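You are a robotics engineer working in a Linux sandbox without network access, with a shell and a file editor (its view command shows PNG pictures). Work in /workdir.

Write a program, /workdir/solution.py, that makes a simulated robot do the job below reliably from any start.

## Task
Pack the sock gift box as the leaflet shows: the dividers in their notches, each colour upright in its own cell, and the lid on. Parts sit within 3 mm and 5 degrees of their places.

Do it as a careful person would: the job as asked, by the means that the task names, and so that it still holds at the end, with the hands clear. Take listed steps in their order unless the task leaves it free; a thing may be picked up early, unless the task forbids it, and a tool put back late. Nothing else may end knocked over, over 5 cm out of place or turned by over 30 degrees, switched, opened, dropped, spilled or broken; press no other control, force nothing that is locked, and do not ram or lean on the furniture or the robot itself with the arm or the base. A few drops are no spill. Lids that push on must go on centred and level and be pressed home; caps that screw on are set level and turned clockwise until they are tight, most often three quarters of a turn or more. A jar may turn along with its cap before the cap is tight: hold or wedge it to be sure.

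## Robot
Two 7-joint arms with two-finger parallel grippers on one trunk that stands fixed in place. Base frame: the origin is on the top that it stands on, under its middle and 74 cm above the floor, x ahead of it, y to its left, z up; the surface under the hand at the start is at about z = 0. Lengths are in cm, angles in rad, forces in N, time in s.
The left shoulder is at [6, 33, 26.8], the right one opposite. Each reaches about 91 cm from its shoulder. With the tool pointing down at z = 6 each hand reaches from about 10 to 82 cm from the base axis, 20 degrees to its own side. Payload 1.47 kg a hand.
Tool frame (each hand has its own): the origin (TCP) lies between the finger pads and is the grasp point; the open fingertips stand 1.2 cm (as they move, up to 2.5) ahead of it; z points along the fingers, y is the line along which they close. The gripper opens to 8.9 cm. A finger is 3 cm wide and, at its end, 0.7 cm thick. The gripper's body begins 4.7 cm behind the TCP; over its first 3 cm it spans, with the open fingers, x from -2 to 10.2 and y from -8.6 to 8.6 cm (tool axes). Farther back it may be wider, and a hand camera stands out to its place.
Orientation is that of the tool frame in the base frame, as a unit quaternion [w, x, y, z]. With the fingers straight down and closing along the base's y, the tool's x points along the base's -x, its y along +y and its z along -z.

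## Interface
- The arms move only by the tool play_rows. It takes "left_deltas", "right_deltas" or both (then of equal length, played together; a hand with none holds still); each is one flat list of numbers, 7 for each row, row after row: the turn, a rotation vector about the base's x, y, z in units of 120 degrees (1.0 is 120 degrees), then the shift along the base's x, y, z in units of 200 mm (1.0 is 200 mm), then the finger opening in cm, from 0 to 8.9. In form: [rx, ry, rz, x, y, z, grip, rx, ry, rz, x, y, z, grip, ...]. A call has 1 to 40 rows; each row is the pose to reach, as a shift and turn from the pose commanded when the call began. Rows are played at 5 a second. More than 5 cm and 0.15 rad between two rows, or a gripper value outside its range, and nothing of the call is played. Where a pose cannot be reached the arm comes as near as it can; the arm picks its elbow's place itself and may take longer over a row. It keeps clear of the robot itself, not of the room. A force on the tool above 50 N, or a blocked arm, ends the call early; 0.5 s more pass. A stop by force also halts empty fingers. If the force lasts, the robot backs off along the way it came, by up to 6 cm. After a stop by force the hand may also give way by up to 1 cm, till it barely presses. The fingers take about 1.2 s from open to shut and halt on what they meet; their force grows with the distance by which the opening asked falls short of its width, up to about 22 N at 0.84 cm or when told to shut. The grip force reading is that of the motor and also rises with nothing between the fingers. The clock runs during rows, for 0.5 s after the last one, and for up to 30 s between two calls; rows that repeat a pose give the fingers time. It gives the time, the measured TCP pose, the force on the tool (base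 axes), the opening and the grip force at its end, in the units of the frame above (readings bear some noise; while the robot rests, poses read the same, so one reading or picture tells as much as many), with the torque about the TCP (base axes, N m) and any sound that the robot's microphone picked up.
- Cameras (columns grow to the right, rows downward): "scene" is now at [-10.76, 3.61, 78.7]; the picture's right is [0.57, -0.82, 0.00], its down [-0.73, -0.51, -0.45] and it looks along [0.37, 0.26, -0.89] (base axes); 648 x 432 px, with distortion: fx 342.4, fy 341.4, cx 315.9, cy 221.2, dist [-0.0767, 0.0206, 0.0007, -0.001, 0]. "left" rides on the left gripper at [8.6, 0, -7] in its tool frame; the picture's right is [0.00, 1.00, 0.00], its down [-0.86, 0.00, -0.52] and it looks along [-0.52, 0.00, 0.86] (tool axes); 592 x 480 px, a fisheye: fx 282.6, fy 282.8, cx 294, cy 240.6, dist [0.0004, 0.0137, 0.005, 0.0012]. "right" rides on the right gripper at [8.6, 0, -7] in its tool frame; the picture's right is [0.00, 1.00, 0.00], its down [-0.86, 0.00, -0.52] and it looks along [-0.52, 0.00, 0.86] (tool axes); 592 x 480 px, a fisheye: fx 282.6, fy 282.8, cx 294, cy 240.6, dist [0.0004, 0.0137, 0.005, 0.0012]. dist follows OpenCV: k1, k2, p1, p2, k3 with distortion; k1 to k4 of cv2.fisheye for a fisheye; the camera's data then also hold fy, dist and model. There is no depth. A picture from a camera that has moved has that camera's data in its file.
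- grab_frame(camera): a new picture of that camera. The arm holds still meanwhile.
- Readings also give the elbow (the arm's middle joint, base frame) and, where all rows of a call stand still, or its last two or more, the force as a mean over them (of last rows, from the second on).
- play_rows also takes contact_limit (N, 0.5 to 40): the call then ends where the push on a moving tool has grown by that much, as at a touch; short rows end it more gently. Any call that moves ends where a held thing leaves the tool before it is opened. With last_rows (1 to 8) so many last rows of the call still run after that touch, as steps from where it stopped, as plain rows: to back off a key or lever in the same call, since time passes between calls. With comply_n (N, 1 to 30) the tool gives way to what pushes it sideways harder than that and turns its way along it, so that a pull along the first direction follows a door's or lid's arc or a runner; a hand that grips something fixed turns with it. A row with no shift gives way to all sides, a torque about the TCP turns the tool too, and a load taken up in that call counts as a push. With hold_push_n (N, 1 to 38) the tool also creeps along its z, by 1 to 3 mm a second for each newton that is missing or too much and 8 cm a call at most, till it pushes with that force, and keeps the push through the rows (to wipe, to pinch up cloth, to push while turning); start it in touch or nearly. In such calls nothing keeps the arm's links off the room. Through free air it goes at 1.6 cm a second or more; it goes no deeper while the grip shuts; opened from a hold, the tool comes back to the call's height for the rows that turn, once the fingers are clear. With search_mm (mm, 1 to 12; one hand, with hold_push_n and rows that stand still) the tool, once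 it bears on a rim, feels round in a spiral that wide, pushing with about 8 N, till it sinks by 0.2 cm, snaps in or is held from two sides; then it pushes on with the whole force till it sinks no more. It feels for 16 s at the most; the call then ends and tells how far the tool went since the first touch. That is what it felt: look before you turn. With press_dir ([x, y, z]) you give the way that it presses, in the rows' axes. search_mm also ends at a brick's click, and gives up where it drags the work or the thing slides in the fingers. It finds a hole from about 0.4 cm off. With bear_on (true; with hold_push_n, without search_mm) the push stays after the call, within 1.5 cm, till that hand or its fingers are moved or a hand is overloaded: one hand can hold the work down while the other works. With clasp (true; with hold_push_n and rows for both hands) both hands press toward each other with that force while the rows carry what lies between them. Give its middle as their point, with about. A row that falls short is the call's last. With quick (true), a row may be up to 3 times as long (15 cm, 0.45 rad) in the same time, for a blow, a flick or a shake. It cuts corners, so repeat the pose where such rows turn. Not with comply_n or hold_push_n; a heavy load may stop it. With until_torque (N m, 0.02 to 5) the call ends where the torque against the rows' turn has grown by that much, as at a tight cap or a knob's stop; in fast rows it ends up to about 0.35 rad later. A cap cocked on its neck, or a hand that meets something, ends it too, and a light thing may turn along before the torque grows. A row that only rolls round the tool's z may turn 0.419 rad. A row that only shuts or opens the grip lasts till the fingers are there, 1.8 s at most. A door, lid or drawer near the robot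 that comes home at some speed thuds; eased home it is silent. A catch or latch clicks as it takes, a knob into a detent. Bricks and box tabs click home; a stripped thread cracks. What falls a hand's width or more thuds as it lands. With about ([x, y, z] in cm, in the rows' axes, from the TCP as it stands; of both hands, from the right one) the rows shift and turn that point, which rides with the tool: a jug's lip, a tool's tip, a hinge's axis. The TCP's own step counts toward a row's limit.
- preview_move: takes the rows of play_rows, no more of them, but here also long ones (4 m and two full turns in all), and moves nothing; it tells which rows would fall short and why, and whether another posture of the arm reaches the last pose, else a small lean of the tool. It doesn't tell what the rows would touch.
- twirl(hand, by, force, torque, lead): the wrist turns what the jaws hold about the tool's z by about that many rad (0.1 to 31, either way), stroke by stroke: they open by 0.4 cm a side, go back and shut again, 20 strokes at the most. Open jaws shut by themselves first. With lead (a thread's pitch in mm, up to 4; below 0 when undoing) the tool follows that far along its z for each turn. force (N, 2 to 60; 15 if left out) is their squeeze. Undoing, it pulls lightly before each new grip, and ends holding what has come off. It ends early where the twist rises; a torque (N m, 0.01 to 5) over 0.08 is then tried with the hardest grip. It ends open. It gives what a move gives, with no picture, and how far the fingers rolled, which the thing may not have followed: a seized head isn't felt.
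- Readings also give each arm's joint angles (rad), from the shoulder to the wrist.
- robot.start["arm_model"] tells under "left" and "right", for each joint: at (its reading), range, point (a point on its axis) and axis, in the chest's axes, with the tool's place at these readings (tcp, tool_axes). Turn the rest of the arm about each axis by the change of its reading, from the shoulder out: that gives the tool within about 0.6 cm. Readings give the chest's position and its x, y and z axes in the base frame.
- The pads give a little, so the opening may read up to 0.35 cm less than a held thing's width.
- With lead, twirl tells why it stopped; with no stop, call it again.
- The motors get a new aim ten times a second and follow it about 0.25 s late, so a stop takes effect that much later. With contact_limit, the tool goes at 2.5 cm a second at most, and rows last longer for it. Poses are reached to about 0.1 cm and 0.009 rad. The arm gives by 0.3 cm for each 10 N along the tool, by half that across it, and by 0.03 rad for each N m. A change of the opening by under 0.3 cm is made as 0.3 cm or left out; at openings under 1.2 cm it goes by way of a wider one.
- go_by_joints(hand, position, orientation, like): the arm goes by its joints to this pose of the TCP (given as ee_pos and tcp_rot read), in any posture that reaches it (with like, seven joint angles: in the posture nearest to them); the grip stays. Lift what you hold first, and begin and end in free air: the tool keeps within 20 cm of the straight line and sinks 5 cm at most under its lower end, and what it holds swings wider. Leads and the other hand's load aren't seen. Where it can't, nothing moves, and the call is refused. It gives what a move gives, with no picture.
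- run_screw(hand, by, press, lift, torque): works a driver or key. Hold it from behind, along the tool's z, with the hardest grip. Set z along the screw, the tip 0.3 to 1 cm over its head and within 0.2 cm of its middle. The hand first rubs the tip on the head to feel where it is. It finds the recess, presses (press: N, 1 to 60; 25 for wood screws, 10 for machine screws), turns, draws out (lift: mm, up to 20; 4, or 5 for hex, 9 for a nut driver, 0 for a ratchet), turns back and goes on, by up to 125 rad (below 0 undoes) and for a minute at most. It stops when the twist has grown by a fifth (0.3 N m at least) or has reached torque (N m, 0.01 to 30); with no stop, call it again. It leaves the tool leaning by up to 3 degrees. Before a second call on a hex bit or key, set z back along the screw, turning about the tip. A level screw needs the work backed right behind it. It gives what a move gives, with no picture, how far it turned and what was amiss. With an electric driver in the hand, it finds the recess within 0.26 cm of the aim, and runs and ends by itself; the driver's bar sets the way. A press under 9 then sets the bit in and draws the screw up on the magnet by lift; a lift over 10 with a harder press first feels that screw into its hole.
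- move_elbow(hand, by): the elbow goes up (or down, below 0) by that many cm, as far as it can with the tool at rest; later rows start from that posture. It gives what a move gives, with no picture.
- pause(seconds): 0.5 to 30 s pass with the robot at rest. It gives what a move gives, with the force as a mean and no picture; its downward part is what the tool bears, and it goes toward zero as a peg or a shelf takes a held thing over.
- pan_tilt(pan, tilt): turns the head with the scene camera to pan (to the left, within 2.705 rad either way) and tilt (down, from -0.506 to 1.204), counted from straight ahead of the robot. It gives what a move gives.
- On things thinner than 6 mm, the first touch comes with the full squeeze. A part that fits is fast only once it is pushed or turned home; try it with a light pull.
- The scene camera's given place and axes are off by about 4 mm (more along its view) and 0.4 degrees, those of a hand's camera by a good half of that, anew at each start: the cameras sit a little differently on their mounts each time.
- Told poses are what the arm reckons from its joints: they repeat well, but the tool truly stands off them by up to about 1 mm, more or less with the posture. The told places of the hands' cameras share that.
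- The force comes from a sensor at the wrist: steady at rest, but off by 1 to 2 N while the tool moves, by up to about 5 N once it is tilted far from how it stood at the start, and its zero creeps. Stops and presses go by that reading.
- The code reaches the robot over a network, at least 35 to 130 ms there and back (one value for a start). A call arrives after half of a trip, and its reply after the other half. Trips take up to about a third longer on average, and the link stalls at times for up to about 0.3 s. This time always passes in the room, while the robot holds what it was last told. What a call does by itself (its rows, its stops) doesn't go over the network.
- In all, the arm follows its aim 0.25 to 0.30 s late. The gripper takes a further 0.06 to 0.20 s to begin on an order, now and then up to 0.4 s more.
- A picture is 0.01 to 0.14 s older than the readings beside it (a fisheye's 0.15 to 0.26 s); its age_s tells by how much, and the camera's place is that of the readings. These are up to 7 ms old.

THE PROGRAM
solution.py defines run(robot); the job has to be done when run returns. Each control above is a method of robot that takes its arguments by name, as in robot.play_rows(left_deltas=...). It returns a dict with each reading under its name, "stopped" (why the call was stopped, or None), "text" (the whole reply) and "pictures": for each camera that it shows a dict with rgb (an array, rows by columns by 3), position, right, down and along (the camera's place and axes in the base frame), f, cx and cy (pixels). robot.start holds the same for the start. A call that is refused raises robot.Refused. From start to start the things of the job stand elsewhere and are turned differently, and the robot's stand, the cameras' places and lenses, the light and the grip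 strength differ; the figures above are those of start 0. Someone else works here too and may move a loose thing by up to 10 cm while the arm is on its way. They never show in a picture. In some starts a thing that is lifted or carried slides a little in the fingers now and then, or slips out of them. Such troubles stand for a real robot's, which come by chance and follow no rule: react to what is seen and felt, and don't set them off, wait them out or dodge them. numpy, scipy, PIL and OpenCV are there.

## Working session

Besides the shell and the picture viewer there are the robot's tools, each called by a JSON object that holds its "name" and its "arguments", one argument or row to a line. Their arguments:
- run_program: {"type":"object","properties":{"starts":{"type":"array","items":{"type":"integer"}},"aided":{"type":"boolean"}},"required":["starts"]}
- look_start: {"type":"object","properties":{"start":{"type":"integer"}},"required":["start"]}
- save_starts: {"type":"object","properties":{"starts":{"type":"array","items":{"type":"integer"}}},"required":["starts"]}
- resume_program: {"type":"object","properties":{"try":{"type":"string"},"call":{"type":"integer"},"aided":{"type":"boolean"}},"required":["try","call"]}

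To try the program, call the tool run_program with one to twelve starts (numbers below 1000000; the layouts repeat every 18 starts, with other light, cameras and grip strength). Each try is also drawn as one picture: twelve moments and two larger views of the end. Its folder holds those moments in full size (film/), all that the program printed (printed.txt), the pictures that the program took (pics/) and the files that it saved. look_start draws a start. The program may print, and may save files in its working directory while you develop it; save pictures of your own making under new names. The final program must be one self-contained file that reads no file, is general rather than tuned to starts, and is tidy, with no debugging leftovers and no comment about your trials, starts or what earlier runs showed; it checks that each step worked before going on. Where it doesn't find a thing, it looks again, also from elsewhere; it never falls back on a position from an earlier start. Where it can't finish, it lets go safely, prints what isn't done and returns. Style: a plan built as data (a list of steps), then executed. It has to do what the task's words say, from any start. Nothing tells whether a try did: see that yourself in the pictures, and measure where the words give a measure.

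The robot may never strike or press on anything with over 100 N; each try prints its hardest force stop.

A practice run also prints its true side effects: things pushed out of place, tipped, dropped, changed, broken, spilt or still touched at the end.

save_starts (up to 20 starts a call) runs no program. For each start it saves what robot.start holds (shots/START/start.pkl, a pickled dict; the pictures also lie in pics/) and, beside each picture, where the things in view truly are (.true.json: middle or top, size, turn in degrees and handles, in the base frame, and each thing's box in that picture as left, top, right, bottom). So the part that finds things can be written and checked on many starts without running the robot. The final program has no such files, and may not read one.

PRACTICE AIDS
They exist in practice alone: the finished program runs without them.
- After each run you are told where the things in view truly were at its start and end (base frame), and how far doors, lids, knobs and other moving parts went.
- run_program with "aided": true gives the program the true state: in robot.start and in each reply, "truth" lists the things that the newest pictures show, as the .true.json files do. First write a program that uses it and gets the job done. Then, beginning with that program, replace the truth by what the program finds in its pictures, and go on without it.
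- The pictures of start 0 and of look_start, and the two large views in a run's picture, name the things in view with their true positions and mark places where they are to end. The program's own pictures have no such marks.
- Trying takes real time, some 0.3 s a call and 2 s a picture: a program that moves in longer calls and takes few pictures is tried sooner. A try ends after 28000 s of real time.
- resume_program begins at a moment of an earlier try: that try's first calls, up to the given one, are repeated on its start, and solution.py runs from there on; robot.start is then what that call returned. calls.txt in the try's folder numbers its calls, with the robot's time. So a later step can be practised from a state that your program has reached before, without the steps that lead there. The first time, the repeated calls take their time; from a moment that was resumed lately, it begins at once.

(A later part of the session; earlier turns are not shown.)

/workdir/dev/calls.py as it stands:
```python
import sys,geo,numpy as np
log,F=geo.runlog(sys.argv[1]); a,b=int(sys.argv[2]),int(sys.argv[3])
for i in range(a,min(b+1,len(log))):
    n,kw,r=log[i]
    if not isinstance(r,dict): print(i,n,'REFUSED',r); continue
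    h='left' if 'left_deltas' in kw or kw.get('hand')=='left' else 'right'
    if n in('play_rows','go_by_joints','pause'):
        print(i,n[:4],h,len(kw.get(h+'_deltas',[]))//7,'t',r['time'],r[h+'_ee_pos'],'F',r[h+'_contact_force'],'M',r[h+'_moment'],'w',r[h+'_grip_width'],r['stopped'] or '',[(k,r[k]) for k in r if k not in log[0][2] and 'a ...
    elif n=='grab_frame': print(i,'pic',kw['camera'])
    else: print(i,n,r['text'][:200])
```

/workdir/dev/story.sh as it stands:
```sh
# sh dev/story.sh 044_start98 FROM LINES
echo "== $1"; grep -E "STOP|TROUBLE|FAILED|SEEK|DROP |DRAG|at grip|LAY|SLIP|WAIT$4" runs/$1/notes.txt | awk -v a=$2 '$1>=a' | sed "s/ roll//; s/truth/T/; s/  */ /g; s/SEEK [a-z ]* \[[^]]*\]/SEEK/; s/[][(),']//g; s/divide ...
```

{"name": "run_program", "arguments": {
  "starts": [93,97,98,99,82],
  "aided": true
}}

```text
start 93: the program ran to its end; ended at 945 s after 454 calls; force stops 0; side effects: none; picture: runs/045_start93/film.png
truly, at the start (base frame, cm): sock box middle [23.2, 15.5, 2.2], turned -95.0 degrees; long divider middle [35.5, 44.6, 3.1], turned -92.0 degrees; short divider middle [25.3, 44.9, 3.1], turned -92.0 degrees; short divider middle [28.7, 44.8, 3.1], turned -92.0 degrees; short divider middle [32.1, 44.7, 3.1], turned -92.0 degrees; red sock roll middle [37.0, -20.8, 3.1], turned -75.0 degrees; orange sock roll middle [9.0, -8.1, 3.1], turned -51.0 degrees; yellow sock roll middle [40.1, -12.5, 3.1], turned 22.0 degrees; green sock roll middle [21.1, -2.5, 3.1], turned 43.0 degrees; white sock roll middle [29.9, -1.4, 3.1], turned 96.0 degrees; blue sock roll middle [42.1, -1.3, 3.1], turned 170.0 degrees; pink sock roll middle [21.3, -12.9, 3.1], turned 169.0 degrees; purple sock roll middle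 [30.0, -12.8, 3.1], turned -115.0 degrees; sock box lid middle [40.4, 17.7, 3.2], turned -91.0 degrees; leaflet middle [60.6, 12.4, 13.3], turned -90.0 degrees; slotted block middle [30.4, 44.7, 1.2], turned -92.0 degrees
truly, at the end (base frame, cm): sock box middle [21.8, 15.7, 2.2], turned -95.0 degrees; long divider middle [21.9, 15.7, 2.3], turned -95.0 degrees; short divider middle [22.4, 21.5, 2.3], turned 175.0 degrees; short divider middle [21.3, 10.0, 2.3], turned 175.0 degrees; short divider middle [21.9, 15.7, 2.3], turned 175.0 degrees; red sock roll middle [36.9, -4.4, 2.4], turned -163.0 degrees; orange sock roll middle [25.0, 18.3, 3.5], turned -65.0 degrees; yellow sock roll middle [39.1, -13.8, 2.4], turned -23.0 degrees; green sock roll middle [21.1, -2.5, 3.1], turned 43.0 degrees; white sock roll middle [29.9, -1.4, 3.1], turned 96.0 degrees; blue sock roll middle [42.1, -1.2, 3.1], turned 171.0 degrees; pink sock roll middle [21.3, -12.9, 3.1], turned 169.0 degrees; purple sock roll middle [30.0, -12.8, 3.1], turned -115.0 degrees; sock box lid middle [40.4, 17.7, 3.2], turned -91.0 degrees; taped stock carton middle [58.0, -36.0, 6.5], turned -88.0 degrees; slotted block middle [30.4, 44.7, 1.2], turned -91.0 degrees
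Stopped: it found no way there; nothing moved. Not done: stand the yellow roll in its cell; stand the green roll in its cell; stand the white roll in its cell; stand the blue roll in its cell; stand the pink roll in its cell; stand the purple roll in its cell; see that every roll stands in its cell; put the lid on; take the hands clear.
cpu 84

start 97: the program ran to its end; ended at 1276 s after 602 calls; force stops 0; side effects: none; picture: runs/045_start97/film.png
truly, at the start (base frame, cm): sock box middle [25.0, 21.0, 2.2], turned -97.0 degrees; long divider middle [22.1, 49.5, 3.1], turned -53.0 degrees; short divider middle [14.0, 43.3, 3.1], turned -53.0 degrees; short divider middle [16.7, 45.3, 3.1], turned -53.0 degrees; short divider middle [19.4, 47.4, 3.1], turned -53.0 degrees; red sock roll middle [33.0, -14.2, 3.1], turned -95.0 degrees; orange sock roll middle [21.9, -14.0, 3.1], turned -79.0 degrees; yellow sock roll middle [45.8, -7.0, 3.1], turned 2.0 degrees; green sock roll middle [21.1, 2.8, 3.1], turned 58.0 degrees; white sock roll middle [29.5, 2.0, 3.1], turned 93.0 degrees; blue sock roll middle [42.7, 1.7, 3.1], turned 121.0 degrees; pink sock roll middle [14.0, -6.6, 3.1], turned -143.0 degrees; purple sock roll middle [30.0, -6.5, 3.1], turned -121.0 degrees; sock box lid middle [41.9, 20.9, 3.2], turned -93.0 degrees; leaflet middle [61.3, 20.3, 13.3], turned -90.0 degrees; slotted block middle [18.0, 46.4, 1.2], turned -53.0 degrees
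truly, at the end (base frame, cm): sock box middle [23.9, 20.8, 2.2], turned -97.0 degrees; long divider middle [23.9, 20.8, 2.3], turned -97.0 degrees; short divider middle [23.3, 15.0, 2.3], turned 174.0 degrees; short divider middle [23.9, 20.7, 2.3], turned 173.0 degrees; short divider middle [24.6, 26.5, 2.3], turned 173.0 degrees; red sock roll middle [27.9, 29.0, 3.5], turned -63.0 degrees; orange sock roll middle [27.2, 23.3, 3.5], turned 22.0 degrees; yellow sock roll middle [26.5, 17.5, 3.5], turned 25.0 degrees; green sock roll middle [25.8, 11.7, 3.5], turned 45.0 degrees; white sock roll middle [22.2, 0.8, 2.4], turned -88.0 degrees; blue sock roll middle [42.7, 1.7, 3.1], turned 121.0 degrees; pink sock roll middle [14.0, -6.6, 3.1], turned -143.0 degrees; purple sock roll middle [30.0, -6.5, 3.1], turned -121.0 degrees; sock box lid middle [41.9, 20.9, 3.2], turned -93.0 degrees; slotted block middle [18.1, 46.4, 1.2], turned -53.0 degrees; taped stock carton middle [58.0, -31.0, 6.5], turned -88.0 degrees
Stopped: it found no way there; nothing moved. Not done: stand the white roll in its cell; stand the blue roll in its cell; stand the pink roll in its cell; stand the purple roll in its cell; see that every roll stands in its cell; put the lid on; take the hands clear.
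cpu 102

start 98: the program ran to its end; ended at 1233 s after 556 calls; force stops 0; side effects: none; picture: runs/045_start98/film.png
truly, at the start (base frame, cm): sock box middle [25.2, 23.9, 2.2], turned -90.0 degrees; long divider middle [24.5, 52.2, 3.1], turned -111.0 degrees; short divider middle [15.0, 55.8, 3.1], turned -111.0 degrees; short divider middle [18.2, 54.6, 3.1], turned -111.0 degrees; short divider middle [21.4, 53.4, 3.1], turned -111.0 degrees; red sock roll middle [36.5, -10.5, 3.1], turned -94.0 degrees; orange sock roll middle [17.3, -13.4, 3.1], turned -69.0 degrees; yellow sock roll middle [43.8, -1.4, 3.1], turned -4.0 degrees; green sock roll middle [11.9, 10.5, 3.1], turned 69.0 degrees; white sock roll middle [24.5, 6.5, 3.1], turned 94.0 degrees; blue sock roll middle [44.4, 12.5, 3.1], turned 119.0 degrees; pink sock roll middle [32.2, 6.7, 3.1], turned -173.0 degrees; purple sock roll middle [26.7, -4.9, 3.1], turned -97.0 degrees; sock box lid middle [40.9, 31.9, 3.2], turned -87.0 degrees; leaflet middle [60.6, 18.8, 13.3], turned -89.0 degrees; slotted block middle [19.8, 54.0, 1.2], turned -111.0 degrees
truly, at the end (base frame, cm): sock box middle [24.0, 23.6, 2.2], turned -90.0 degrees; long divider middle [24.1, 23.6, 2.3], turned 90.0 degrees; short divider middle [24.1, 29.4, 2.3], turned 180.0 degrees; short divider middle [24.1, 23.6, 2.3], turned -180.0 degrees; short divider middle [24.1, 17.8, 2.3], turned -180.0 degrees; red sock roll middle [27.0, 32.3, 3.5], turned -39.0 degrees; orange sock roll middle [26.9, 26.5, 3.5], turned -40.0 degrees; yellow sock roll middle [27.0, 20.7, 3.5], turned -15.0 degrees; green sock roll middle [27.1, 14.9, 3.5], turned 102.0 degrees; white sock roll middle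 [21.1, 32.4, 3.5], turned 88.0 degrees; blue sock roll middle [21.1, 26.6, 3.5], turned 45.0 degrees; pink sock roll middle [21.2, 20.7, 3.5], turned -159.0 degrees; purple sock roll middle [21.2, 15.0, 3.5], turned -81.0 degrees; sock box lid middle [24.1, 23.6, 6.2], turned -90.0 degrees; slotted block middle [19.9, 53.9, 1.2], turned -110.0 degrees; taped stock carton middle [58.0, -26.0, 6.5], turned -88.0 degrees
The box is packed and closed.
cpu 51

start 99: the program ran to its end; ended at 1248 s after 587 calls; force stops 0; side effects: none; picture: runs/045_start99/film.png
truly, at the start (base frame, cm): sock box middle [24.8, 21.5, 2.2], turned -92.0 degrees; long divider middle [33.2, 49.3, 3.1], turned -117.0 degrees; short divider middle [24.0, 53.9, 3.1], turned -117.0 degrees; short divider middle [27.1, 52.3, 3.1], turned -117.0 degrees; short divider middle [30.1, 50.8, 3.1], turned -117.0 degrees; red sock roll middle [30.3, -16.5, 3.1], turned -116.0 degrees; orange sock roll middle [19.0, -14.9, 3.1], turned -44.0 degrees; yellow sock roll middle [38.8, -6.8, 3.1], turned 6.0 degrees; green sock roll middle [21.8, 3.0, 3.1], turned 62.0 degrees; white sock roll middle [30.0, 1.5, 3.1], turned 98.0 degrees; blue sock roll middle [41.7, 1.5, 3.1], turned 149.0 degrees; pink sock roll middle [18.4, -6.0, 3.1], turned -131.0 degrees; purple sock roll middle [27.7, -7.8, 3.1], turned -108.0 degrees; sock box lid middle [41.8, 19.9, 3.2], turned -83.0 degrees; gift box middle [60.0, 71.0, 14.0], turned -82.0 degrees; leaflet middle [62.6, 18.1, 13.3], turned -90.0 degrees
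truly, at the end (base frame, cm): sock box middle [23.8, 21.1, 2.2], turned -92.0 degrees; long divider middle [23.9, 21.1, 2.3], turned -92.0 degrees; short divider middle [24.0, 26.9, 2.3], turned 178.0 degrees; short divider middle [23.9, 21.1, 2.3], turned 178.0 degrees; short divider middle [23.7, 15.3, 2.3], turned 179.0 degrees; red sock roll middle [27.0, 29.7, 3.5], turned -73.0 degrees; orange sock roll middle [26.8, 23.9, 3.5], turned 50.0 degrees; yellow sock roll middle [26.7, 18.1, 3.5], turned 34.0 degrees; green sock roll middle [26.4, 12.3, 3.5], turned -35.0 degrees; white sock roll middle [21.2, 1.9, 2.4], turned -84.0 degrees; blue sock roll middle [41.7, 1.5, 3.1], turned 149.0 degrees; pink sock roll middle [18.3, -6.0, 3.1], turned -131.0 degrees; purple sock roll middle [27.7, -7.8, 3.1], turned -108.0 degrees; sock box lid middle [41.8, 19.9, 3.2], turned -83.0 degrees; slotted block middle [28.6, 51.6, 1.2], turned -117.0 degrees; taped stock carton middle [58.0, -31.0, 6.5], turned -88.0 degrees
Stopped: it found no way there; nothing moved. Not done: stand the white roll in its cell; stand the blue roll in its cell; stand the pink roll in its cell; stand the purple roll in its cell; see that every roll stands in its cell; put the lid on; take the hands clear.
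cpu 102

start 82: the program ran to its end; ended at 2426 s after 1140 calls; force stops 0; side effects: none; picture: runs/045_start82/film.png
truly, at the start (base frame, cm): sock box middle [26.2, 20.3, 2.2], turned -98.0 degrees; long divider middle [37.6, 52.2, 3.1], turned -66.0 degrees; short divider middle [28.3, 48.0, 3.1], turned -66.0 degrees; short divider middle [31.4, 49.4, 3.1], turned -66.0 degrees; short divider middle [34.5, 50.8, 3.1], turned -66.0 degrees; red sock roll middle [33.5, -16.0, 3.1], turned -91.0 degrees; orange sock roll middle [12.4, -12.4, 3.1], turned -42.0 degrees; yellow sock roll middle [43.1, -8.2, 3.1], turned -1.0 degrees; green sock roll middle [10.4, 3.4, 3.1], turned 72.0 degrees; white sock roll middle [26.7, 1.9, 3.1], turned 95.0 degrees; blue sock roll middle [42.6, 2.5, 3.1], turned 173.0 degrees; pink sock roll middle [22.3, -5.3, 3.1], turned 167.0 degrees; purple sock roll middle [30.3, -6.9, 3.1], turned -138.0 degrees; sock box lid middle [42.6, 20.8, 3.2], turned -90.0 degrees; leaflet middle [61.3, 21.7, 13.3], turned -88.0 degrees; slotted block middle [33.0, 50.1, 1.2], turned -66.0 degrees
truly, at the end (base frame, cm): sock box middle [25.1, 19.9, 2.2], turned -98.0 degrees; long divider middle [25.2, 19.9, 2.3], turned 82.0 degrees; short divider middle [26.0, 25.7, 2.3], turned 172.0 degrees; short divider middle [25.2, 19.9, 2.3], turned 172.0 degrees; short divider middle [24.3, 14.2, 2.3], turned 172.0 degrees; red sock roll middle [29.2, 28.2, 3.5], turned -54.0 degrees; orange sock roll middle [28.5, 22.4, 3.5], turned 8.0 degrees; yellow sock roll middle [27.6, 16.7, 3.5], turned 3.0 degrees; green sock roll middle [26.9, 10.8, 3.5], turned 109.0 degrees; white sock roll middle [23.5,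 28.9, 3.5], turned -72.0 degrees; blue sock roll middle [17.2, 1.8, 2.4], turned -95.0 degrees; pink sock roll middle [22.1, -5.3, 3.1], turned 167.0 degrees; purple sock roll middle [30.4, -7.4, 3.1], turned -142.0 degrees; sock box lid middle [45.3, 21.0, 3.2], turned -85.0 degrees; taped stock carton middle [58.0, -31.0, 6.5], turned -88.0 degrees; slotted block middle [33.0, 50.1, 1.2], turned -66.0 degrees
Stopped: it found no way there; nothing moved. Not done: stand the blue roll in its cell; stand the pink roll in its cell; stand the purple roll in its cell; see that every roll stands in its cell; put the lid on; take the hands clear.
cpu 269
```

```bash
cd /workdir && for s in 97 99 93; do n=$(grep -m1 "no way" runs/045_start$s/notes.txt | cut -d' ' -f1); echo == $s; python dev/calls.py 45_$s $((n-7)) $((n+1)) j | sed 's/F \[.*\] w/w/' | cut -c1-330; done; sh dev/story.sh 045_start82 400 50
```

```text
== 97
478 play right 18 t 1033.2 [21.06, 0.72, 9.08] w 7.16   [0.215, -0.154, 0.951, 2.583, 0.204, 0.661, 0.963]
479 play right 9 t 1035.6 [20.98, 0.79, 5.58] w 7.16   [0.164, 0.017, 0.986, 2.606, -0.03, 0.527, 1.14]
480 play right 7 t 1037.6 [21.02, 0.74, 3.03] w 7.16   [0.162, 0.164, 0.944, 2.608, -0.302, 0.459, 1.337]
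481 pic right
482 play right 3 t 1039.6 [21.02, 0.73, 3.04] w 4.67   [0.162, 0.162, 0.944, 2.606, -0.3, 0.459, 1.337]
483 play right 11 t 1042.4 [21.09, 0.73, 10.93] w 4.67   [0.188, -0.236, 0.972, 2.56, 0.291, 0.74, 0.894]
484 play right 21 t 1047.2 [36.86, -41.28, 28.01] w 4.67   [-0.253, -0.548, -0.009, 2.395, -0.002, 1.292, 0.0]
485 go_by_joints REFUSED it found no way there; nothing moved
486 paus right 0 t 1049.3 [36.86, -41.27, 28.0] w 4.67   [-0.253, -0.548, -0.009, 2.395, 0.0, 1.292, 0.0]
== 99
463 play right 19 t 998.3 [19.85, 2.61, 8.98] w 7.16   [0.3, 0.185, 0.965, 2.311, -0.297, 0.991, 1.386]
464 play right 9 t 1000.7 [19.82, 2.62, 5.49] w 7.16   [0.326, 0.311, 0.93, 2.323, -0.436, 0.929, 1.496]
465 play right 8 t 1002.9 [19.9, 1.95, 3.12] w 7.16   [0.358, 0.363, 0.878, 2.349, -0.506, 0.874, 1.541]
466 pic right
467 play right 3 t 1005.0 [19.91, 1.96, 3.14] w 4.77   [0.358, 0.363, 0.878, 2.347, -0.506, 0.874, 1.541]
468 play right 11 t 1007.9 [19.91, 2.02, 10.83] w 4.77   [0.239, 0.098, 1.016, 2.32, -0.211, 1.025, 1.312]
469 play right 22 t 1012.9 [36.9, -41.28, 27.97] w 4.77   [-0.237, -0.543, -0.019, 2.391, -0.012, 1.295, 0.009]
470 go_by_joints REFUSED it found no way there; nothing moved
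471 paus right 0 t 1015.1 [36.9, -41.27, 27.97] w 4.77   [-0.237, -0.543, -0.019, 2.391, -0.012, 1.295, 0.009]
== 93
291 play right 18 t 610.6 [38.37, -15.01, 9.08] w 7.17   [0.243, -0.089, 0.271, 2.583, 0.033, 0.649, -0.672]
292 play right 9 t 613.0 [38.39, -14.97, 5.61] w 7.17   [0.237, 0.014, 0.271, 2.602, -0.016, 0.529, -0.635]
293 play right 8 t 615.1 [38.33, -15.01, 3.14] w 7.17   [0.239, 0.094, 0.262, 2.611, -0.066, 0.443, -0.597]
294 pic right
295 play right 3 t 617.1 [38.35, -15.0, 3.16] w 4.73   [0.234, 0.093, 0.265, 2.613, -0.049, 0.442, -0.621]
296 play right 11 t 619.9 [38.38, -14.98, 10.88] w 4.73   [0.239, -0.138, 0.271, 2.566, 0.061, 0.71, -0.703]
297 play right 17 t 623.9 [36.86, -41.27, 28.0] w 4.73   [-0.281, -0.546, 0.016, 2.393, 0.009, 1.293, -0.009]
298 go_by_joints REFUSED it found no way there; nothing moved
299 paus right 0 t 626.0 [36.86, -41.27, 28.0] w 4.73   [-0.281, -0.546, 0.016, 2.393, 0.009, 1.293, -0.01]
== 045_start82

427 SEEK 22.35 22.63 5.22 50 T 22.3 22.9 5.3 30.0 128
439 LAY None 6.1 relay 15.0 relay
461 TR white is not where it was
488 SEEK 17.09 2.16 3.17 179 T 17.1 2.2 3.1 35.0 180
493 LAY None 10.7 relay
495 TR right hand met something
522 SEEK 17.11 2.19 3.2  179 T 17.1 2.2 3.1 35.0 180
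527 LAY None 11.1 relay
558 SEEK 15.7 1.2 2.4 90 T 15.8 1.2 2.4 -91.0 90
570 TROUBLE it found no way there; nothing moved
624 DROP blue 1 6 25.52 21.33 14.29
625 SLIP blue right 25.52 21.33 14.29
657 SEEK 34.91 13.14 2.4  90 T 35.1 13.2 2.4 -108.0 90
680 LAY None None
680 DRAG  0. -12. right 0.0
708 SEEK 35.36 11.5  2.4  90 T 35.5 11.5 2.4 -108.0 90
730 LAY None None
730 DRAG  1. -10. right 0.0
759 SEEK 35.53 10.68 2.4  90 T 35.7 10.7 2.4 -107.0 90
782 LAY None None
782 DRAG  1. -9. right 0.0
811 SEEK 36.15 8.  2.4  90 T 36.3 8.0 2.4 -104.0 90
823 LAY None 15.2 relay
855 SEEK 28.18 1.24 2.4  90 T 28.0 1.3 2.4 99.0 90
864 at grip 0. 0. 6.2
864 TR blue is not at grip
932 LAY None 20.2 relay
964 SEEK 28.17 0.62 2.4  90 T 28.3 0.7 2.4 -80.0 90
970 LAY None 11.1 relay
1004 SEEK 17.07 1.96 2.4  90 T 17.2 2.0 2.4 -96.0 90
1016 TROUBLE it found no way there; nothing moved
1054 SEEK 17.08 1.87 2.4  90 T 17.2 1.9 2.4 -95.0 90
1066 TROUBLE it found no way there; nothing moved
1105 SEEK 17.13 1.82 2.4  90 T 17.2 1.9 2.4 -95.0 90
1117 TROUBLE it found no way there; nothing moved
1121 FAILED stand the blue in its cell
```

```bash
cd /workdir && ls && wc -l src/*.py final_v2.py && diff -rq src src_v10; cat final.py; cat build.sh
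```

```text
build.sh
dev
final.py
final_v1.py
final_v2.py
out
pics
runs
shots
solution.py
src
src_v1
src_v10
src_v2
src_v3
src_v4
src_v5
src_v6
src_v7
src_v8
src_v9
start0
   247 src/a_core.py
   168 src/b_fit.py
   536 src/c_parts.py
   163 src/d_arm.py
   696 src/e_pack.py
    57 src/z_dev.py
  1744 final_v2.py
  3611 total
Files src/c_parts.py and src_v10/c_parts.py differ
Files src/d_arm.py and src_v10/d_arm.py differ
Files src/e_pack.py and src_v10/e_pack.py differ
# builds the final solution.py: sources without the development notes
import re,ast,sys
src=''.join(open(f'src/{n}.py').read() for n in 'a_core b_fit c_parts d_arm e_pack'.split())
out=[l for l in src.split('\n') if not re.match(r'\s*(if .*: )?note[(.]',l)]
text='\n'.join(out); ast.parse(text); assert not re.search(r'\bnote[(.]',text)
open(sys.argv[1] if len(sys.argv)>1 else 'solution.py','w').write(text); print(len(out),'lines; longest',max(map(len,out)))
cat src/a_core.py src/b_fit.py src/c_parts.py src/d_arm.py src/e_pack.py $1 src/z_dev.py > solution.py
```

```bash
cd /workdir && cat src/e_pack.py
```

```text
# ------------------------------------------------------------------- packing

LOOKOUTS = [tool_down(24, 54, 21), tool_down(24, 56, 21, np.pi / 2), tool_down(34, 50, 21), tool_down(30, 25, 21)]
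SITES = [np.array([28, y, 0]) for y in (30, 52, 5, -20)]    # from over these, the hands see the whole work area
# How the hands stand to pass a part: the right one level, the left one over its fingertips with the camera turned away.
EXCHANGE = {"right": tool_down(29.5, 19.5, 23.5, -2, -np.pi / 2), "left": tool_down(29.5, 19.5, 23.5, -2)}


class Way:
    """How a part is to be moved: by which arm, with which grip, and where to (`spot`, or else its seat), turned how.

    `finish` is what is done with it once it is lifted. From then on, `source` is the tool's pose at that moment, `held` the part's pose in the tool's frame
    at that moment, and `seen` that pose as it was last seen."""

    def __init__(self, cost, arm, grip, turn, spot, finish):
        self.cost, self.arm, self.grip, self.turn, self.spot, self.finish = cost, arm, grip, turn, spot, finish
        self.source, self.held, self.seen, self.troubles = None, None, None, 0

    def begin(self, source, held):
        self.source, self.held, self.seen = source, held, held
        return self


class Packer:
    def __init__(self, robot, parts):
        self.robot, self.parts, self.box, self.eye, self.way = robot, parts, Box(), Eye(), None
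        # The left arm works with its wrist turned over, which lets it reach close in.
        self.left = Arm(robot, "left", (13, 49), np.radians(-25), (30, np.radians(80), 22), [0.2, -0.4, -1.3, 2.15, 2.7, -1.15, 0.1])
        self.right = Arm(robot, "right", (24, 69), -np.pi, (32, np.radians(-15), 28), [-0.26, -0.3, 0, 2.2, 0, 1.3, 0])
        self.arms = self.left, self.right
        self.backdrop, self.rack, self.failed_poses = np.full(GROUND.shape[:2], np.inf), [], []
        self.fixtures = [(flat(*arm.base), (0, 0, 6, 40)) for arm in self.arms] + [(flat(0, 0), (0, 0, 4, 80))]

    # Getting ready

    def get_ready(self):
        """Brings both arms into their working postures, clear of the scene camera's sight."""
        for arm in self.arms:
            arm.rise(33)
        self.right.take_posture(self.right.rest, self.right.rest_joints)
        self.left.take_posture(tool_down(12, 68, 33), [-1.4, -0.3, 0, 2.2, 0, 1.3, 1.7])
        self.left.take_posture(self.left.rest, self.left.rest_joints)
        for arm in self.arms:
            arm.rest_joints = arm.joints
        self.robot.pan_tilt(pan=0.4, tilt=1.1)

    def find_box(self):
        self.survey()
        for lookout in reversed(LOOKOUTS):
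            if self.box.pose is not None:
                return
            self.left.travel(lookout)
            self.box.pose = self.box.find(self.left.look())
        raise Trouble("the box was not found")

    def calibrate(self, arm):
        """Looks at the box from four sides, and finds the seat of the camera that makes the pictures agree."""
        self.make_way(arm)
        views = []
        for height, twist in (22, 0), (13, -1.4), (13, 0), (13, 1.4):
            arm.travel(arm.above(self.box.pose[:3, 3], height, twist), 13)
            views.append(arm.look())
            self.see_box(views[-1])
        rims = [Evidence(view, view.rgb[..., 1],
                         lambda x, view=view: (place(level_change(self.box.pose, x), RIM_OUTLINE), view.camera(x[3:])))
                for view in views]
        for shift in lattice((0, 0.5, -0.5), (0, 0.5, -0.5)):
            x = fit(rims, [1, 1, 0.1, 0.3, 0.3, 0.3, 0.005, 0.005, 0.005], (13, 9, 6, 4, 2, 2), [0, 0, 0, *shift, 0, 0, 0, 0])
            note("calibrated", arm.name, x * 10, [(int(e.hits(x).sum()), int(e.inside.sum())) for e in rims])
            if all(rim.hits(x).sum() > 0.7 * rim.inside.sum() for rim in rims):
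                arm.eye.mount, self.box.pose = x[3:], level_change(self.box.pose, x)
                note.eyes(self)
                return
        raise Trouble(f"the {arm.name} camera's pictures of the box do not agree")

    def calibrate_head(self):
        """Finds the seat of the scene camera that shows the box where the hands have measured it, if it shows the box at all."""
        view = self.look_from_head()
        seen = self.box.see(view)
        if seen is None or apart(seen, self.box.pose)[0] > 3:
            return
        rim = Evidence(view, view.rgb[..., 1], lambda x: (place(self.box.pose, RIM_OUTLINE), view.camera(x)))
        shift = (self.box.pose - seen)[:3, 3] @ view.told[:3, :3]
        self.eye.mount = fit([rim], [0.5, 0.5, 0.5, 0.007, 0.007, 0.007], (4, 3, 2, 2), [*shift, 0, 0, 0])
        note("calibrated head", shift, self.eye.mount, rim.hits(self.eye.mount).mean())
        note.eyes(self)

    def make_way(self, working=None):
        for arm in self.arms:
            if arm is not working:
                arm.go_to_rest()

    # Looking

    def loose(self):
        return [part for part in self.parts if part not in self.box.contents]

    def standing(self, but=None):
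        """The solids of the loose parts whose poses are known."""
        return [(part.pose, part.shape) for part in self.loose() if part is not but and part.pose is not None]

    def others(self, part):
        """The solids of all else that is known, the box apart."""
        return self.fixtures + self.standing(part) + [(self.box.pose @ other.seat, other.shape) for other in self.box.contents]

    def find_standing(self, part, view):
        """The part's pose if it stands as it should outside the box, or None."""
        alike = [(other.pose, other.shape) for other in self.loose()
                 if other is not part and other.pose is not None and not isinstance(other, Roll)]
        return part.find(view, (clearance(GROUND + 2 * Z, self.fixtures + [self.box.solid()] + alike) > 1) & (self.backdrop > 0))

    def see_box(self, view, covers=()):
        found = self.box.see(view, covers)
        if found is None:
            self.survey()
            raise Trouble("the box is not in sight")
        if apart(found, self.box.pose)[0] > 1.5: note("BOX MOVED", self.box.pose[:2, 3], found[:2, 3])
        self.box.pose = found

    def look_from_head(self):
        self.make_way()
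        return View(self.robot.grab_frame(camera="scene")["pictures"]["scene"], self.eye)

    def survey(self):
        """Notes roughly where the box, the lid and the loose rolls are now."""
        view = self.look_from_head()
        box = self.box.see(view)
        if box is not None and (self.box.pose is None or apart(box, self.box.pose)[0] > 1.5):
            if self.box.pose is not None: note("BOX MOVED (scene)", self.box.pose[:2, 3], box[:2, 3])
            self.box.pose = box
        for part in reversed(self.loose()) if self.box.pose is not None else ():
            unsuited = isinstance(part, Divider) or part.pose is not None and (part.fallen(part.pose) or self.box.holds(part.pose))
            found = None if unsuited else self.find_standing(part, view)
            if found is not None and (part.pose is None or apart(found, part.pose)[0] > 2):
                if part.pose is not None: note("MOVED (scene)", part.name, part.pose[:2, 3], found[:2, 3])
                part.pose = found
        return view

    def map_backdrop(self):
        """Notes how far each place is from the big things that stand beyond the work, such as the leaflet and cartons."""
        view = self.survey()
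        tone = view.at(cv2.GaussianBlur(view.tone, (0, 0), 1.5), GROUND)
        covered = ((np.abs(tone[..., :2]).max(-1) > 0.07) | (tone[..., 2] > 0.2)) & (GROUND[..., 0] > 42)
        covered &= in_sight(view, GROUND.reshape(-1, 3), self.standing()).reshape(covered.shape)
        covered = cv2.morphologyEx(np.uint8(covered), cv2.MORPH_OPEN, np.ones((5, 9)))
        self.backdrop = cv2.distanceTransform(1 - covered, cv2.DIST_L2, 3) - cv2.distanceTransform(covered, cv2.DIST_L2, 3)
        note.backdrop(self)

    def look_over(self, part, view):
        """Looks for the part where it should stand. Dividers look alike, so all loose ones are told apart afresh."""
        kin = [other for other in self.loose() if isinstance(part, Divider) and isinstance(other, Divider) and other is not part]
        for other in kin:
            other.pose = None if other.pose is None else other.refine(view, other.pose, 0.55)
        for other in sorted(kin + [part], key=lambda other: -other.shape[0]):
            if other.pose is None:
                other.pose = self.find_standing(other, view)
                if isinstance(other, Divider) and other.pose is not None and clearance(other.pose[None, :3, 3], self.rack)[0] > 0:
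                    self.rack.append((raised(other.pose, -other.pose[2, 3]), SLOT_SHAPE))

    def face(self, site, heading, height=21):
        """A picture of a site, taken in about that heading by whichever hand gets there easily, or None."""
        options = [(self.cost(arm, tool, 0, self.fixtures) + back / 5 + abs(turn) + 0.5 * arm.rests(), arm, tool)
                   for arm in self.arms for turn in (0, 0.5, -0.5) for back in (0, 7, 14)
                   for tool in [flat(*site[:2], 0, heading + turn) @ tool_down(-back, 0, height)]]
        for cost, arm, tool in sorted(options, key=lambda option: option[0]):
            if cost < 6:
                self.make_way(arm)
                arm.opening = 0
                if arm.reaches(*arm.over(tool, height)):
                    arm.move(*arm.over(tool, height))
                    return arm.look()
        return None

    def seek(self, part, site):
        """Looks round a site for the part, however it may lie. Unless it is seen to stand as it should,
        a second round follows, about where it seems to be."""
        views, guesses = [], [self.box.pose @ other.seat for other in self.loose() if other.shape == part.shape]
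        others = self.others(part) + self.box.walls()
        for headings in (0, -2.1, 2.1), (1, 3.1, -1):
            fresh = [view for view in (self.face(site, heading) for heading in headings) if view]
            views += fresh
            if not isinstance(part, Divider):
                guesses = [T for T in (self.find_standing(part, view) for view in fresh) if T is not None] + guesses
                found = part.confirmed(views, guesses)
                if found is not None and clearance(place(found, [3 * Z]), others)[0] > part.shape[2] - 0.2:
                    part.pose = found
                    note.seek(self, part, views, site)
                    return
            found = part.seek(views, site, self.backdrop > 2, others) if len(views) > 1 else None
            if found is not None:
                part.pose, site = found, found[:3, 3]
            note.seek(self, part, views, site)

    def locate(self, part):
        """Finds the part: where it was lost, else where such parts stand, else anywhere."""
        if isinstance(part, Divider) and part.pose is not None and lies(part.pose):
            part.lose(part.pose)
        if part.pose is None and part.near is not None:
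            self.seek(part, part.near)
        elif part.pose is not None and not isinstance(part, Divider):
            self.survey()
        if part.pose is None and not isinstance(part, Divider):
            self.survey()
        for lookout in LOOKOUTS:
            if part.pose is None:
                self.make_way(self.left)
                self.left.travel(lookout)
                self.look_over(part, self.left.look())
        for site in SITES:
            if part.pose is None:
                self.seek(part, site)
        part.near = None
        if part.pose is None:
            raise Trouble(f"the {part.name} was not found")

    def prefer_standing(self, part):
        """If a divider has fallen against a like one that still stands, that one goes first."""
        if isinstance(part, Divider) and lies(part.pose):
            fallen, core = part.pose, place(backed(part.pose, -part.HEIGHT / 2), part.core)
            for other in self.loose():
                if other.shape == part.shape and other.pose is not None and not lies(other.pose):
                    if clearance(core, [(other.pose, other.shape)]).min() < 4 and core[:, 2].mean() < other.pose[2, 3] + 3:
                        part.pose, other.pose = other.pose, fallen
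                        return

    def post_watcher(self, part):
        """The right hand's camera watches a divider from the side, since the left one sees it only edge on."""
        x, y = (self.box.pose @ part.seat)[:2, 3]
        post = tool_down(x + 7, y - 21.5, 16, np.pi)
        if isinstance(part, Divider) and apart(post, self.right.aim)[0] > 2:
            self.right.opening = 0
            self.right.move(*self.right.over(post, CLEAR))

    def views_of_seat(self, arm, part):
        """Pictures of the part's seat, the first by that arm, all brought to agree on where the box is."""
        views = [arm.look()]
        self.see_box(views[0], part.covers(arm.tool @ self.way.seen if arm.holding else self.box.pose @ part.seat))
        if isinstance(part, Divider):
            self.post_watcher(part)
            views.append(self.right.look())
            box = self.box.refine(views[1], self.box.pose)
            if box is not None:
                views[1].told = self.box.pose @ inverse(box) @ views[1].told
        return views

    def sits(self, part):
        """Whether a part that was let go over its seat sits there."""
        seat = self.box.pose @ part.seat
        if part.near is None or np.linalg.norm(part.near[:2] - seat[:2, 3]) > 5:
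            return False
        arm = min(self.arms, key=lambda arm: apart(arm.aim, seat)[0])
        if np.linalg.norm((arm.aim - seat)[:2, 3]) > 8:
            arm = self.left
            self.make_way(arm)
            arm.travel(arm.above(seat[:3, 3], 16, 0), 19)
        views = self.views_of_seat(arm, part)
        seat = self.box.pose @ part.seat
        found = part.seated(views, seat)
        note.check(part, seat, found)
        return found is not None and apart(found, seat)[0] < part.tolerance and apart(found, seat)[1] < 0.06

    # Choosing a way

    def arms_for(self, part):
        return self.arms if isinstance(part, Roll) else [self.left]

    def solids(self, part):
        """What the hand has to keep clear of while it moves that part."""
        table = flat(0, 0, -10.5), (200, 200, 0, 10)
        return self.others(part) + self.rack + [table] + ([self.box.solid()] if isinstance(part, Roll) else self.box.walls())

    def cost(self, arm, tool, opening, solids):
        """How awkward and tight a pose is, and whether it has led to trouble before."""
        strain = arm.strain(tool)
        if strain == np.inf:
            return strain
        body, fingers = place(tool, HAND_BODY), place(tool, np.vstack(finger_pieces(opening)))
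        gap, room = clearance(fingers, solids).min(), clearance(body, solids).min()
        if min(gap, room) < 0:
< truncated lines 282-413 >
... - 0.1, 0.5))
        shift = pose(shifts[merit.argmax()])
        tips = [tool_down(*middle[:3, 3] + (part.shape[2] + fingertip(0) + 0.3) * Z, yaw_of(middle) + turn) for turn in (0, np.pi)]
        options = [(max(self.cost(arm, raised(T, 2), 0, solids) for T in (tool, shift @ tool)), arm, tool) for arm in self.arms for tool in tips]
        cost, arm, tool = min(options, key=lambda option: option[0])
        note("  DRAG", shift[:2, 3], arm.name, cost)
        if cost == np.inf or np.linalg.norm(shift[:3, 3]) < 1.5:
            return False
        arm.opening = 0
        if not arm.move(*arm.over(raised(tool, CLEAR - tool[2, 3]), CLEAR)):
            self.make_way()
            return False
        part.lose(middle)
        self.failed_poses.append(tool)
        arm.feel_way(raised(tool, 4))
        self.failed_poses.pop()
        arm.move(raised(tool, -1), step=0.25, touch=2)
        arm.wipe(shift @ arm.aim, 3)
        part.lose(arm.aim)
        arm.rise(CLEAR)
        return True

    def pick(self, part, way):
        """Takes the part and lifts it."""
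        arm, stands = way.arm, part.pose
        part.lose(stands)
        arm.opening = self.opening_for(part, stands)
        lookout = raised(backed(stands @ way.grip, 2.5), 3.5)
        self.failed_poses.append(stands @ way.grip)
        arm.travel(raised(lookout, max(0, CLEAR - lookout[2, 3])))
        arm.feel_way(lookout)
        self.failed_poses.pop()
        if not part.fallen(stands) and not part.passed_on(stands):
            self.post_watcher(part)
            seen = part.refine(arm.look(), stands)
            if seen is None or apart(seen, stands)[0] > 3:
                raise Trouble(f"the {part.name} is not where it was")
            stands = min((seen @ turn for turn in part.turns), key=lambda T: apart(T, stands)[1])
        tool, by_edges = stands @ way.grip, isinstance(part, Divider) and lies(stands)
        self.failed_poses.append(tool)
        arm.feel_way(raised(backed(tool, 2.5), 2.5), backed(tool, 2.5))
        arm.move(backed(tool, -0.7 * by_edges), step=0.25 if by_edges else 0.5, touch=2 if by_edges else 5)
        if arm.aim[2, 3] > tool[2, 3] + 0.4:
            raise Trouble(f"the fingers met something on the way to the {part.name}")
        if by_edges:
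            arm.move(raised(arm.aim, 0.1))
        elif way.finish != self.relay:
            seen = part.at_grip(arm.look(), stands)
            if seen is None or apart(seen, stands)[0] > 0.25: note("  at grip", None if seen is None else (inverse(stands) @ seen)[:3, 3])
            if seen is None or apart(seen, stands)[0] > 0.6:
                part.pose = seen if lies(stands) else None
                raise Trouble(f"the {part.name} is not between the fingers as expected")
            stands = seen
        arm.grip(part, part.HEIGHT if by_edges else part.width)
        self.failed_poses.pop()
        held = inverse(arm.aim) @ stands
        self.way = way.begin(arm.aim, pose((0, -(held @ way.grip)[1, 3], 0)) @ held)
        arm.move(raised(arm.aim, 1.5), raised(arm.aim, 7.8), step=1)
        if arm.aim[2, 3] < way.source[2, 3] + 5:
            raise Trouble(f"the {part.name} could not be lifted")

    def hover(self, part, way):
        """Brings the part over its seat, and looks how it sits in the hand and where the box is."""
        arm = way.arm
        for _ in range(4):
            end = self.goal(part, way) @ inverse(way.seen)
            if np.linalg.norm((end - arm.aim)[:2, 3]) > 2:
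                arm.travel(raised(end, part.carry), end[2, 3] + part.carry)
            arrived = arm.move(*arm.over(raised(end, part.approach), end[2, 3] + part.approach), step=0.5, touch=5)
            views = self.views_of_seat(arm, part)
            found = part.in_hand(views, arm.tool @ way.held, arm.tool)
            found = part.in_hand(views, arm.tool @ way.seen, arm.tool) if found is None else found
            if found is None:
                note("  IN HAND: none")
                raise Trouble(f"the {part.name} cannot be made out in the hand")
            note.in_hand(part, arm, found, way.held)
            way.seen = inverse(arm.tool) @ found
            shift, turn = apart(self.goal(part, way) @ inverse(way.seen), end)
            if arrived and shift < 0.5 and turn < 0.03:
                return
        if not arrived:
            raise Trouble(f"the {part.name} met something over its place")

    def lower(self, part, way, nudge):
        """Lowers the part along its entry and pushes it home. Tells whether it got there."""
        arm, poses = way.arm, part.entry(way.grip, way.troubles)
        entry = [self.goal(part, way) @ flat(*nudge) @ T @ inverse(way.seen) for T in poses]
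        end = raised(entry[-1], -poses[-1][2, 3])
        if not arm.move(entry[0], step=0.6, touch=5):
            note("  STOPPED early", arm.tool[2, 3] - end[2, 3])
            return False
        for T in entry[1:]:
            if not any(arm.move(T, step=0.18, touch=push) for push in part.pushes):
                note("  STOPPED in entry", arm.tool[:3, 3] - T[:3, 3], arm.tool[2, 3] - end[2, 3])
                return False
        for push in part.pushes:
            arm.move(raised(end, -0.6), step=0.18, touch=push)
            if arm.tool[2, 3] - end[2, 3] > 0.2: note("  STOPPED %.2f" % (arm.tool[2, 3] - end[2, 3]), nudge, push)
        return arm.tool[2, 3] - end[2, 3] < 0.3

    def draw_box_clear(self, part, arm):
        """Slides the box by a seated divider, if it stands so near an arm's base that hands and lid have little room."""
        shifts = level_grid(0, 0.5, (0, 0), (2.5, 2.5)).reshape(-1, 3)
        outline = place(self.box.pose, lattice(np.linspace(-12.25, 12.25, 11), (-6.45, -3, 0, 3, 6.45), [1])) + shifts[:, None]
        merit = (np.minimum(clearance(outline, self.fixtures).min(1), 4.5) - 0.6 * np.linalg.norm(shifts, axis=1) +
                 3 * np.minimum(clearance(outline, self.standing(part)).min(1), 2))
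        shift = pose(shifts[merit.argmax()])
        if shift[:3, 3].any():
            note("  DRAW", shift[:2, 3])
            before = arm.aim
            arm.move(shift @ before, step=0.2, touch=10)
            self.box.pose = flat(*(arm.aim - before)[:2, 3]) @ self.box.pose

    def put_in(self, part, way):
        """If it stops short, it may just have slid in the fingers, so the second try only looks again; later ones are nudged."""
        for nudge in [(0, 0), (0, 0), *part.nudges]:
            self.hover(part, way)
            if self.lower(part, way, nudge):
                if isinstance(part, Divider):
                    self.draw_box_clear(part, way.arm)
                part.lose(self.goal(part, way))
                way.arm.let_go(part.release)
                way.arm.rise(way.arm.aim[2, 3] + 7)
                return
            way.troubles += 1
        self.failed_poses.append(self.goal(part, way) @ way.grip)
        raise Trouble(f"the {part.name} does not go in")

    @staticmethod
    def set_down(arm, tool):
        """Lowers what the hand holds at that pose of the tool until it bears, and lets it go."""
        arm.travel(raised(tool, 7.8), tool[2, 3] + 7.8)
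        if arm.move(raised(tool, 2.5), step=0.6, touch=4):
            arm.move(raised(tool, -1), step=0.2, touch=4)
        arm.let_go(arm.width + 1.5)
        arm.rise(arm.aim[2, 3] + 9)

    def relay(self, part, way):
        self.set_down(way.arm, self.goal(part, way) @ inverse(way.held))
        part.pose = way.spot
        if isinstance(part, Divider) or part.fallen(way.spot):
            part.lose(way.spot)

    @staticmethod
    def pass_on(part, giver, taker, tool):
        """The taker comes along its fingers to that pose and takes the part over."""
        taker.opening = min(part.width + 3.2, WIDE)
        taker.travel(backed(tool, 6), tool[2, 3])
        taker.feel_way(tool)
        taker.grip(part, part.width)
        giver.let_go(giver.width + 2)
        giver.move(backed(giver.aim, 6), step=1)

    def pass_to_right(self, part, held):
        """The right hand takes the end of a part that the left holds lying, and rolls back until its camera is on top."""
        rolled = lambda angle: EXCHANGE["right"] @ pose(turn=(0, 0, angle))
        options = [(angle, rolled(angle) @ inverse(held @ turn @ part.end_grip)) for angle in np.linspace(-2, 2, 41) for turn in part.turns]
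        angle, tool = min(options, key=lambda option: apart(option[1], EXCHANGE["left"])[1] + abs(option[0]) / 10)
        self.left.travel(tool, tool[2, 3])
        self.pass_on(part, self.left, self.right, rolled(angle))
        self.right.move(*(rolled(angle * share) for share in np.linspace(1, 0, 7)))

    def stand_up(self, part, way):
        """Passes a part that was taken lying to the other hand, which carries a roll on upright and hands a divider back."""
        taker = self.right if isinstance(part, Roll) and way.arm is self.left else self.left
        self.make_way()
        self.right.take_posture(raised(backed(EXCHANGE["right"], 6), 9), [2.4, 1.1, -1.6, 2.7, -0.2, -1.4, 1.2])
        if way.arm is self.left:
            self.pass_to_right(part, way.held)
        else:
            self.right.travel(EXCHANGE["right"])
        start = self.right.aim @ (inverse(part.end_grip) if way.arm is self.left else way.held)
        spots = self.free_spots(part) if isinstance(part, Roll) else [None]
        grips = [(cost, grip) for cost, grip in part.grips if grip[2, 2] < -0.99]
        ways = [way for spot in spots for way in self.ways(part, taker, grips, start, spot)
                if apart(start @ way.grip, EXCHANGE[taker.name])[1] < 0.14 and way.grip[0, 3] >= 0]
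        if not ways:
            raise Trouble(f"no arm can carry the {part.name} on")
        onward = min(ways, key=lambda way: way.cost)
        if taker is self.left:
            self.pass_on(part, self.right, self.left, start @ onward.grip)
        self.way = onward.begin(way.source if onward.spot is None else self.goal(part, onward) @ onward.grip, inverse(onward.grip))
        self.make_way(taker)

    # The steps

    def pack(self, part, may_wait=False):
        """Moves the part until it is seen to sit in its seat. One that may wait is left for now if it is hemmed in on the table."""
        for tries in range(8):
            if not any(arm.holding for arm in self.arms):
                if self.sits(part):
                    self.box.contents.append(part)
                    return
                self.locate(part)
                self.prefer_standing(part)
                way = self.choose(part)
                cramped = way is None or isinstance(part, Divider) and way.cost > 2.5 and lies(part.pose) and tries < 2
                if cramped and part.passed_on(part.pose) and self.drag_clear(part):
                    continue
                if way is None and may_wait and not self.box.holds(part.pose):
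                    note("WAIT", part.name)
                    return
                if way is None:
                    part.lose(part.pose)
                    raise Trouble(f"no arm reaches the {part.name} and its place")
                self.pick(part, way)
            self.way.finish(part, self.way)
        raise Trouble(f"the {part.name} does not sit right")

    def recheck(self):
        """Looks once more at all rolls before the lid goes on, and packs those that have waited or been disturbed."""
        view = self.face(place(self.box.pose, 2 * Y), yaw_of(self.box.pose) + np.pi / 2, 15)
        if view is None:
            raise Trouble("no hand gets a view of the box")
        self.see_box(view)
        for part in [part for part in self.box.contents if isinstance(part, Roll)]:
            seat = self.box.pose @ part.seat
            found = part.refine(view, seat)
            note.check(part, seat, found)
            if found is None or apart(found, seat)[0] > 0.25:
                note("RECHECK", part.name)
                self.box.contents.remove(part)
                part.lose(seat)
        for part in self.loose():
            if isinstance(part, Roll):
                self.pack(part)

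    def back_off(self, for_good=False):
        """Takes the arms to their rest. A part is kept in hand through one trouble; else it is put back."""
        self.robot.pause(seconds=1.5)
        for arm in self.arms:
            arm.move(arm.aim)
            if arm.opening == 0 and arm.width > 0.15:
                part, carrier = arm.holding, self.way is not None and arm is self.way.arm
                if carrier:
                    self.way.troubles += 1
                if for_good or not part or not carrier or self.way.troubles > 1:
                    self.set_down(arm, self.way.source if carrier else raised(arm.aim, -8))
                    if part:
                        part.lose(arm.aim)
            arm.rise(19)
        self.make_way()

    def attempt(self, action, *arguments):
        """Does one step, several times if need be. Gives None, or what kept it from being done."""
        reason = None
        for _ in range(8):
            try:
                if reason:
                    self.back_off()
                action(*arguments)
                return None
            except (Trouble, self.robot.Refused) as trouble:
                note("TROUBLE", trouble)
                reason = str(trouble)
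        return reason


def run(robot):
    dividers = [Divider("long divider", flat(0, 0, FLOOR), 23.5)]
    dividers += [Divider("short divider", flat(x * PITCH, 0, FLOOR, np.pi / 2), 11.9) for x in (1, 0, -1)]
    rolls = [Roll(colour, flat((k % 4 - 1.5) * PITCH, (0.5 - k // 4) * PITCH, FLOOR)) for k, colour in enumerate(COLOURS)]
    lid = Lid("lid", flat(0, 0, SHOULDER))
    packer = Packer(robot, dividers + rolls + [lid])
    note.packer = packer
    plan = [("bring the arms into their working postures", packer.get_ready),
            ("find the box", packer.find_box),
            ("calibrate the right hand's camera", packer.calibrate, packer.right),
            ("calibrate the left hand's camera", packer.calibrate, packer.left),
            ("calibrate the scene camera", packer.calibrate_head),
            ("map what stands beyond the work", packer.map_backdrop),
            *((f"set a {part.name} into its notches", packer.pack, part) for part in dividers),
            *((f"stand the {part.name} in its cell", packer.pack, part, True) for part in rolls),
            ("see that every roll stands in its cell", packer.recheck),
            ("put the lid on", packer.pack, lid),
            ("take the hands clear", packer.make_way)]
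    for number, (_, action, *arguments) in enumerate(plan):
        reason = packer.attempt(action, *arguments)
        if reason:
            note("FAILED", plan[number][0])
            packer.attempt(packer.back_off, True)
            print(f"Stopped: {reason}. Not done: {'; '.join(step[0] for step in plan[number:])}.")
            return
    print("The box is packed and closed.")
```

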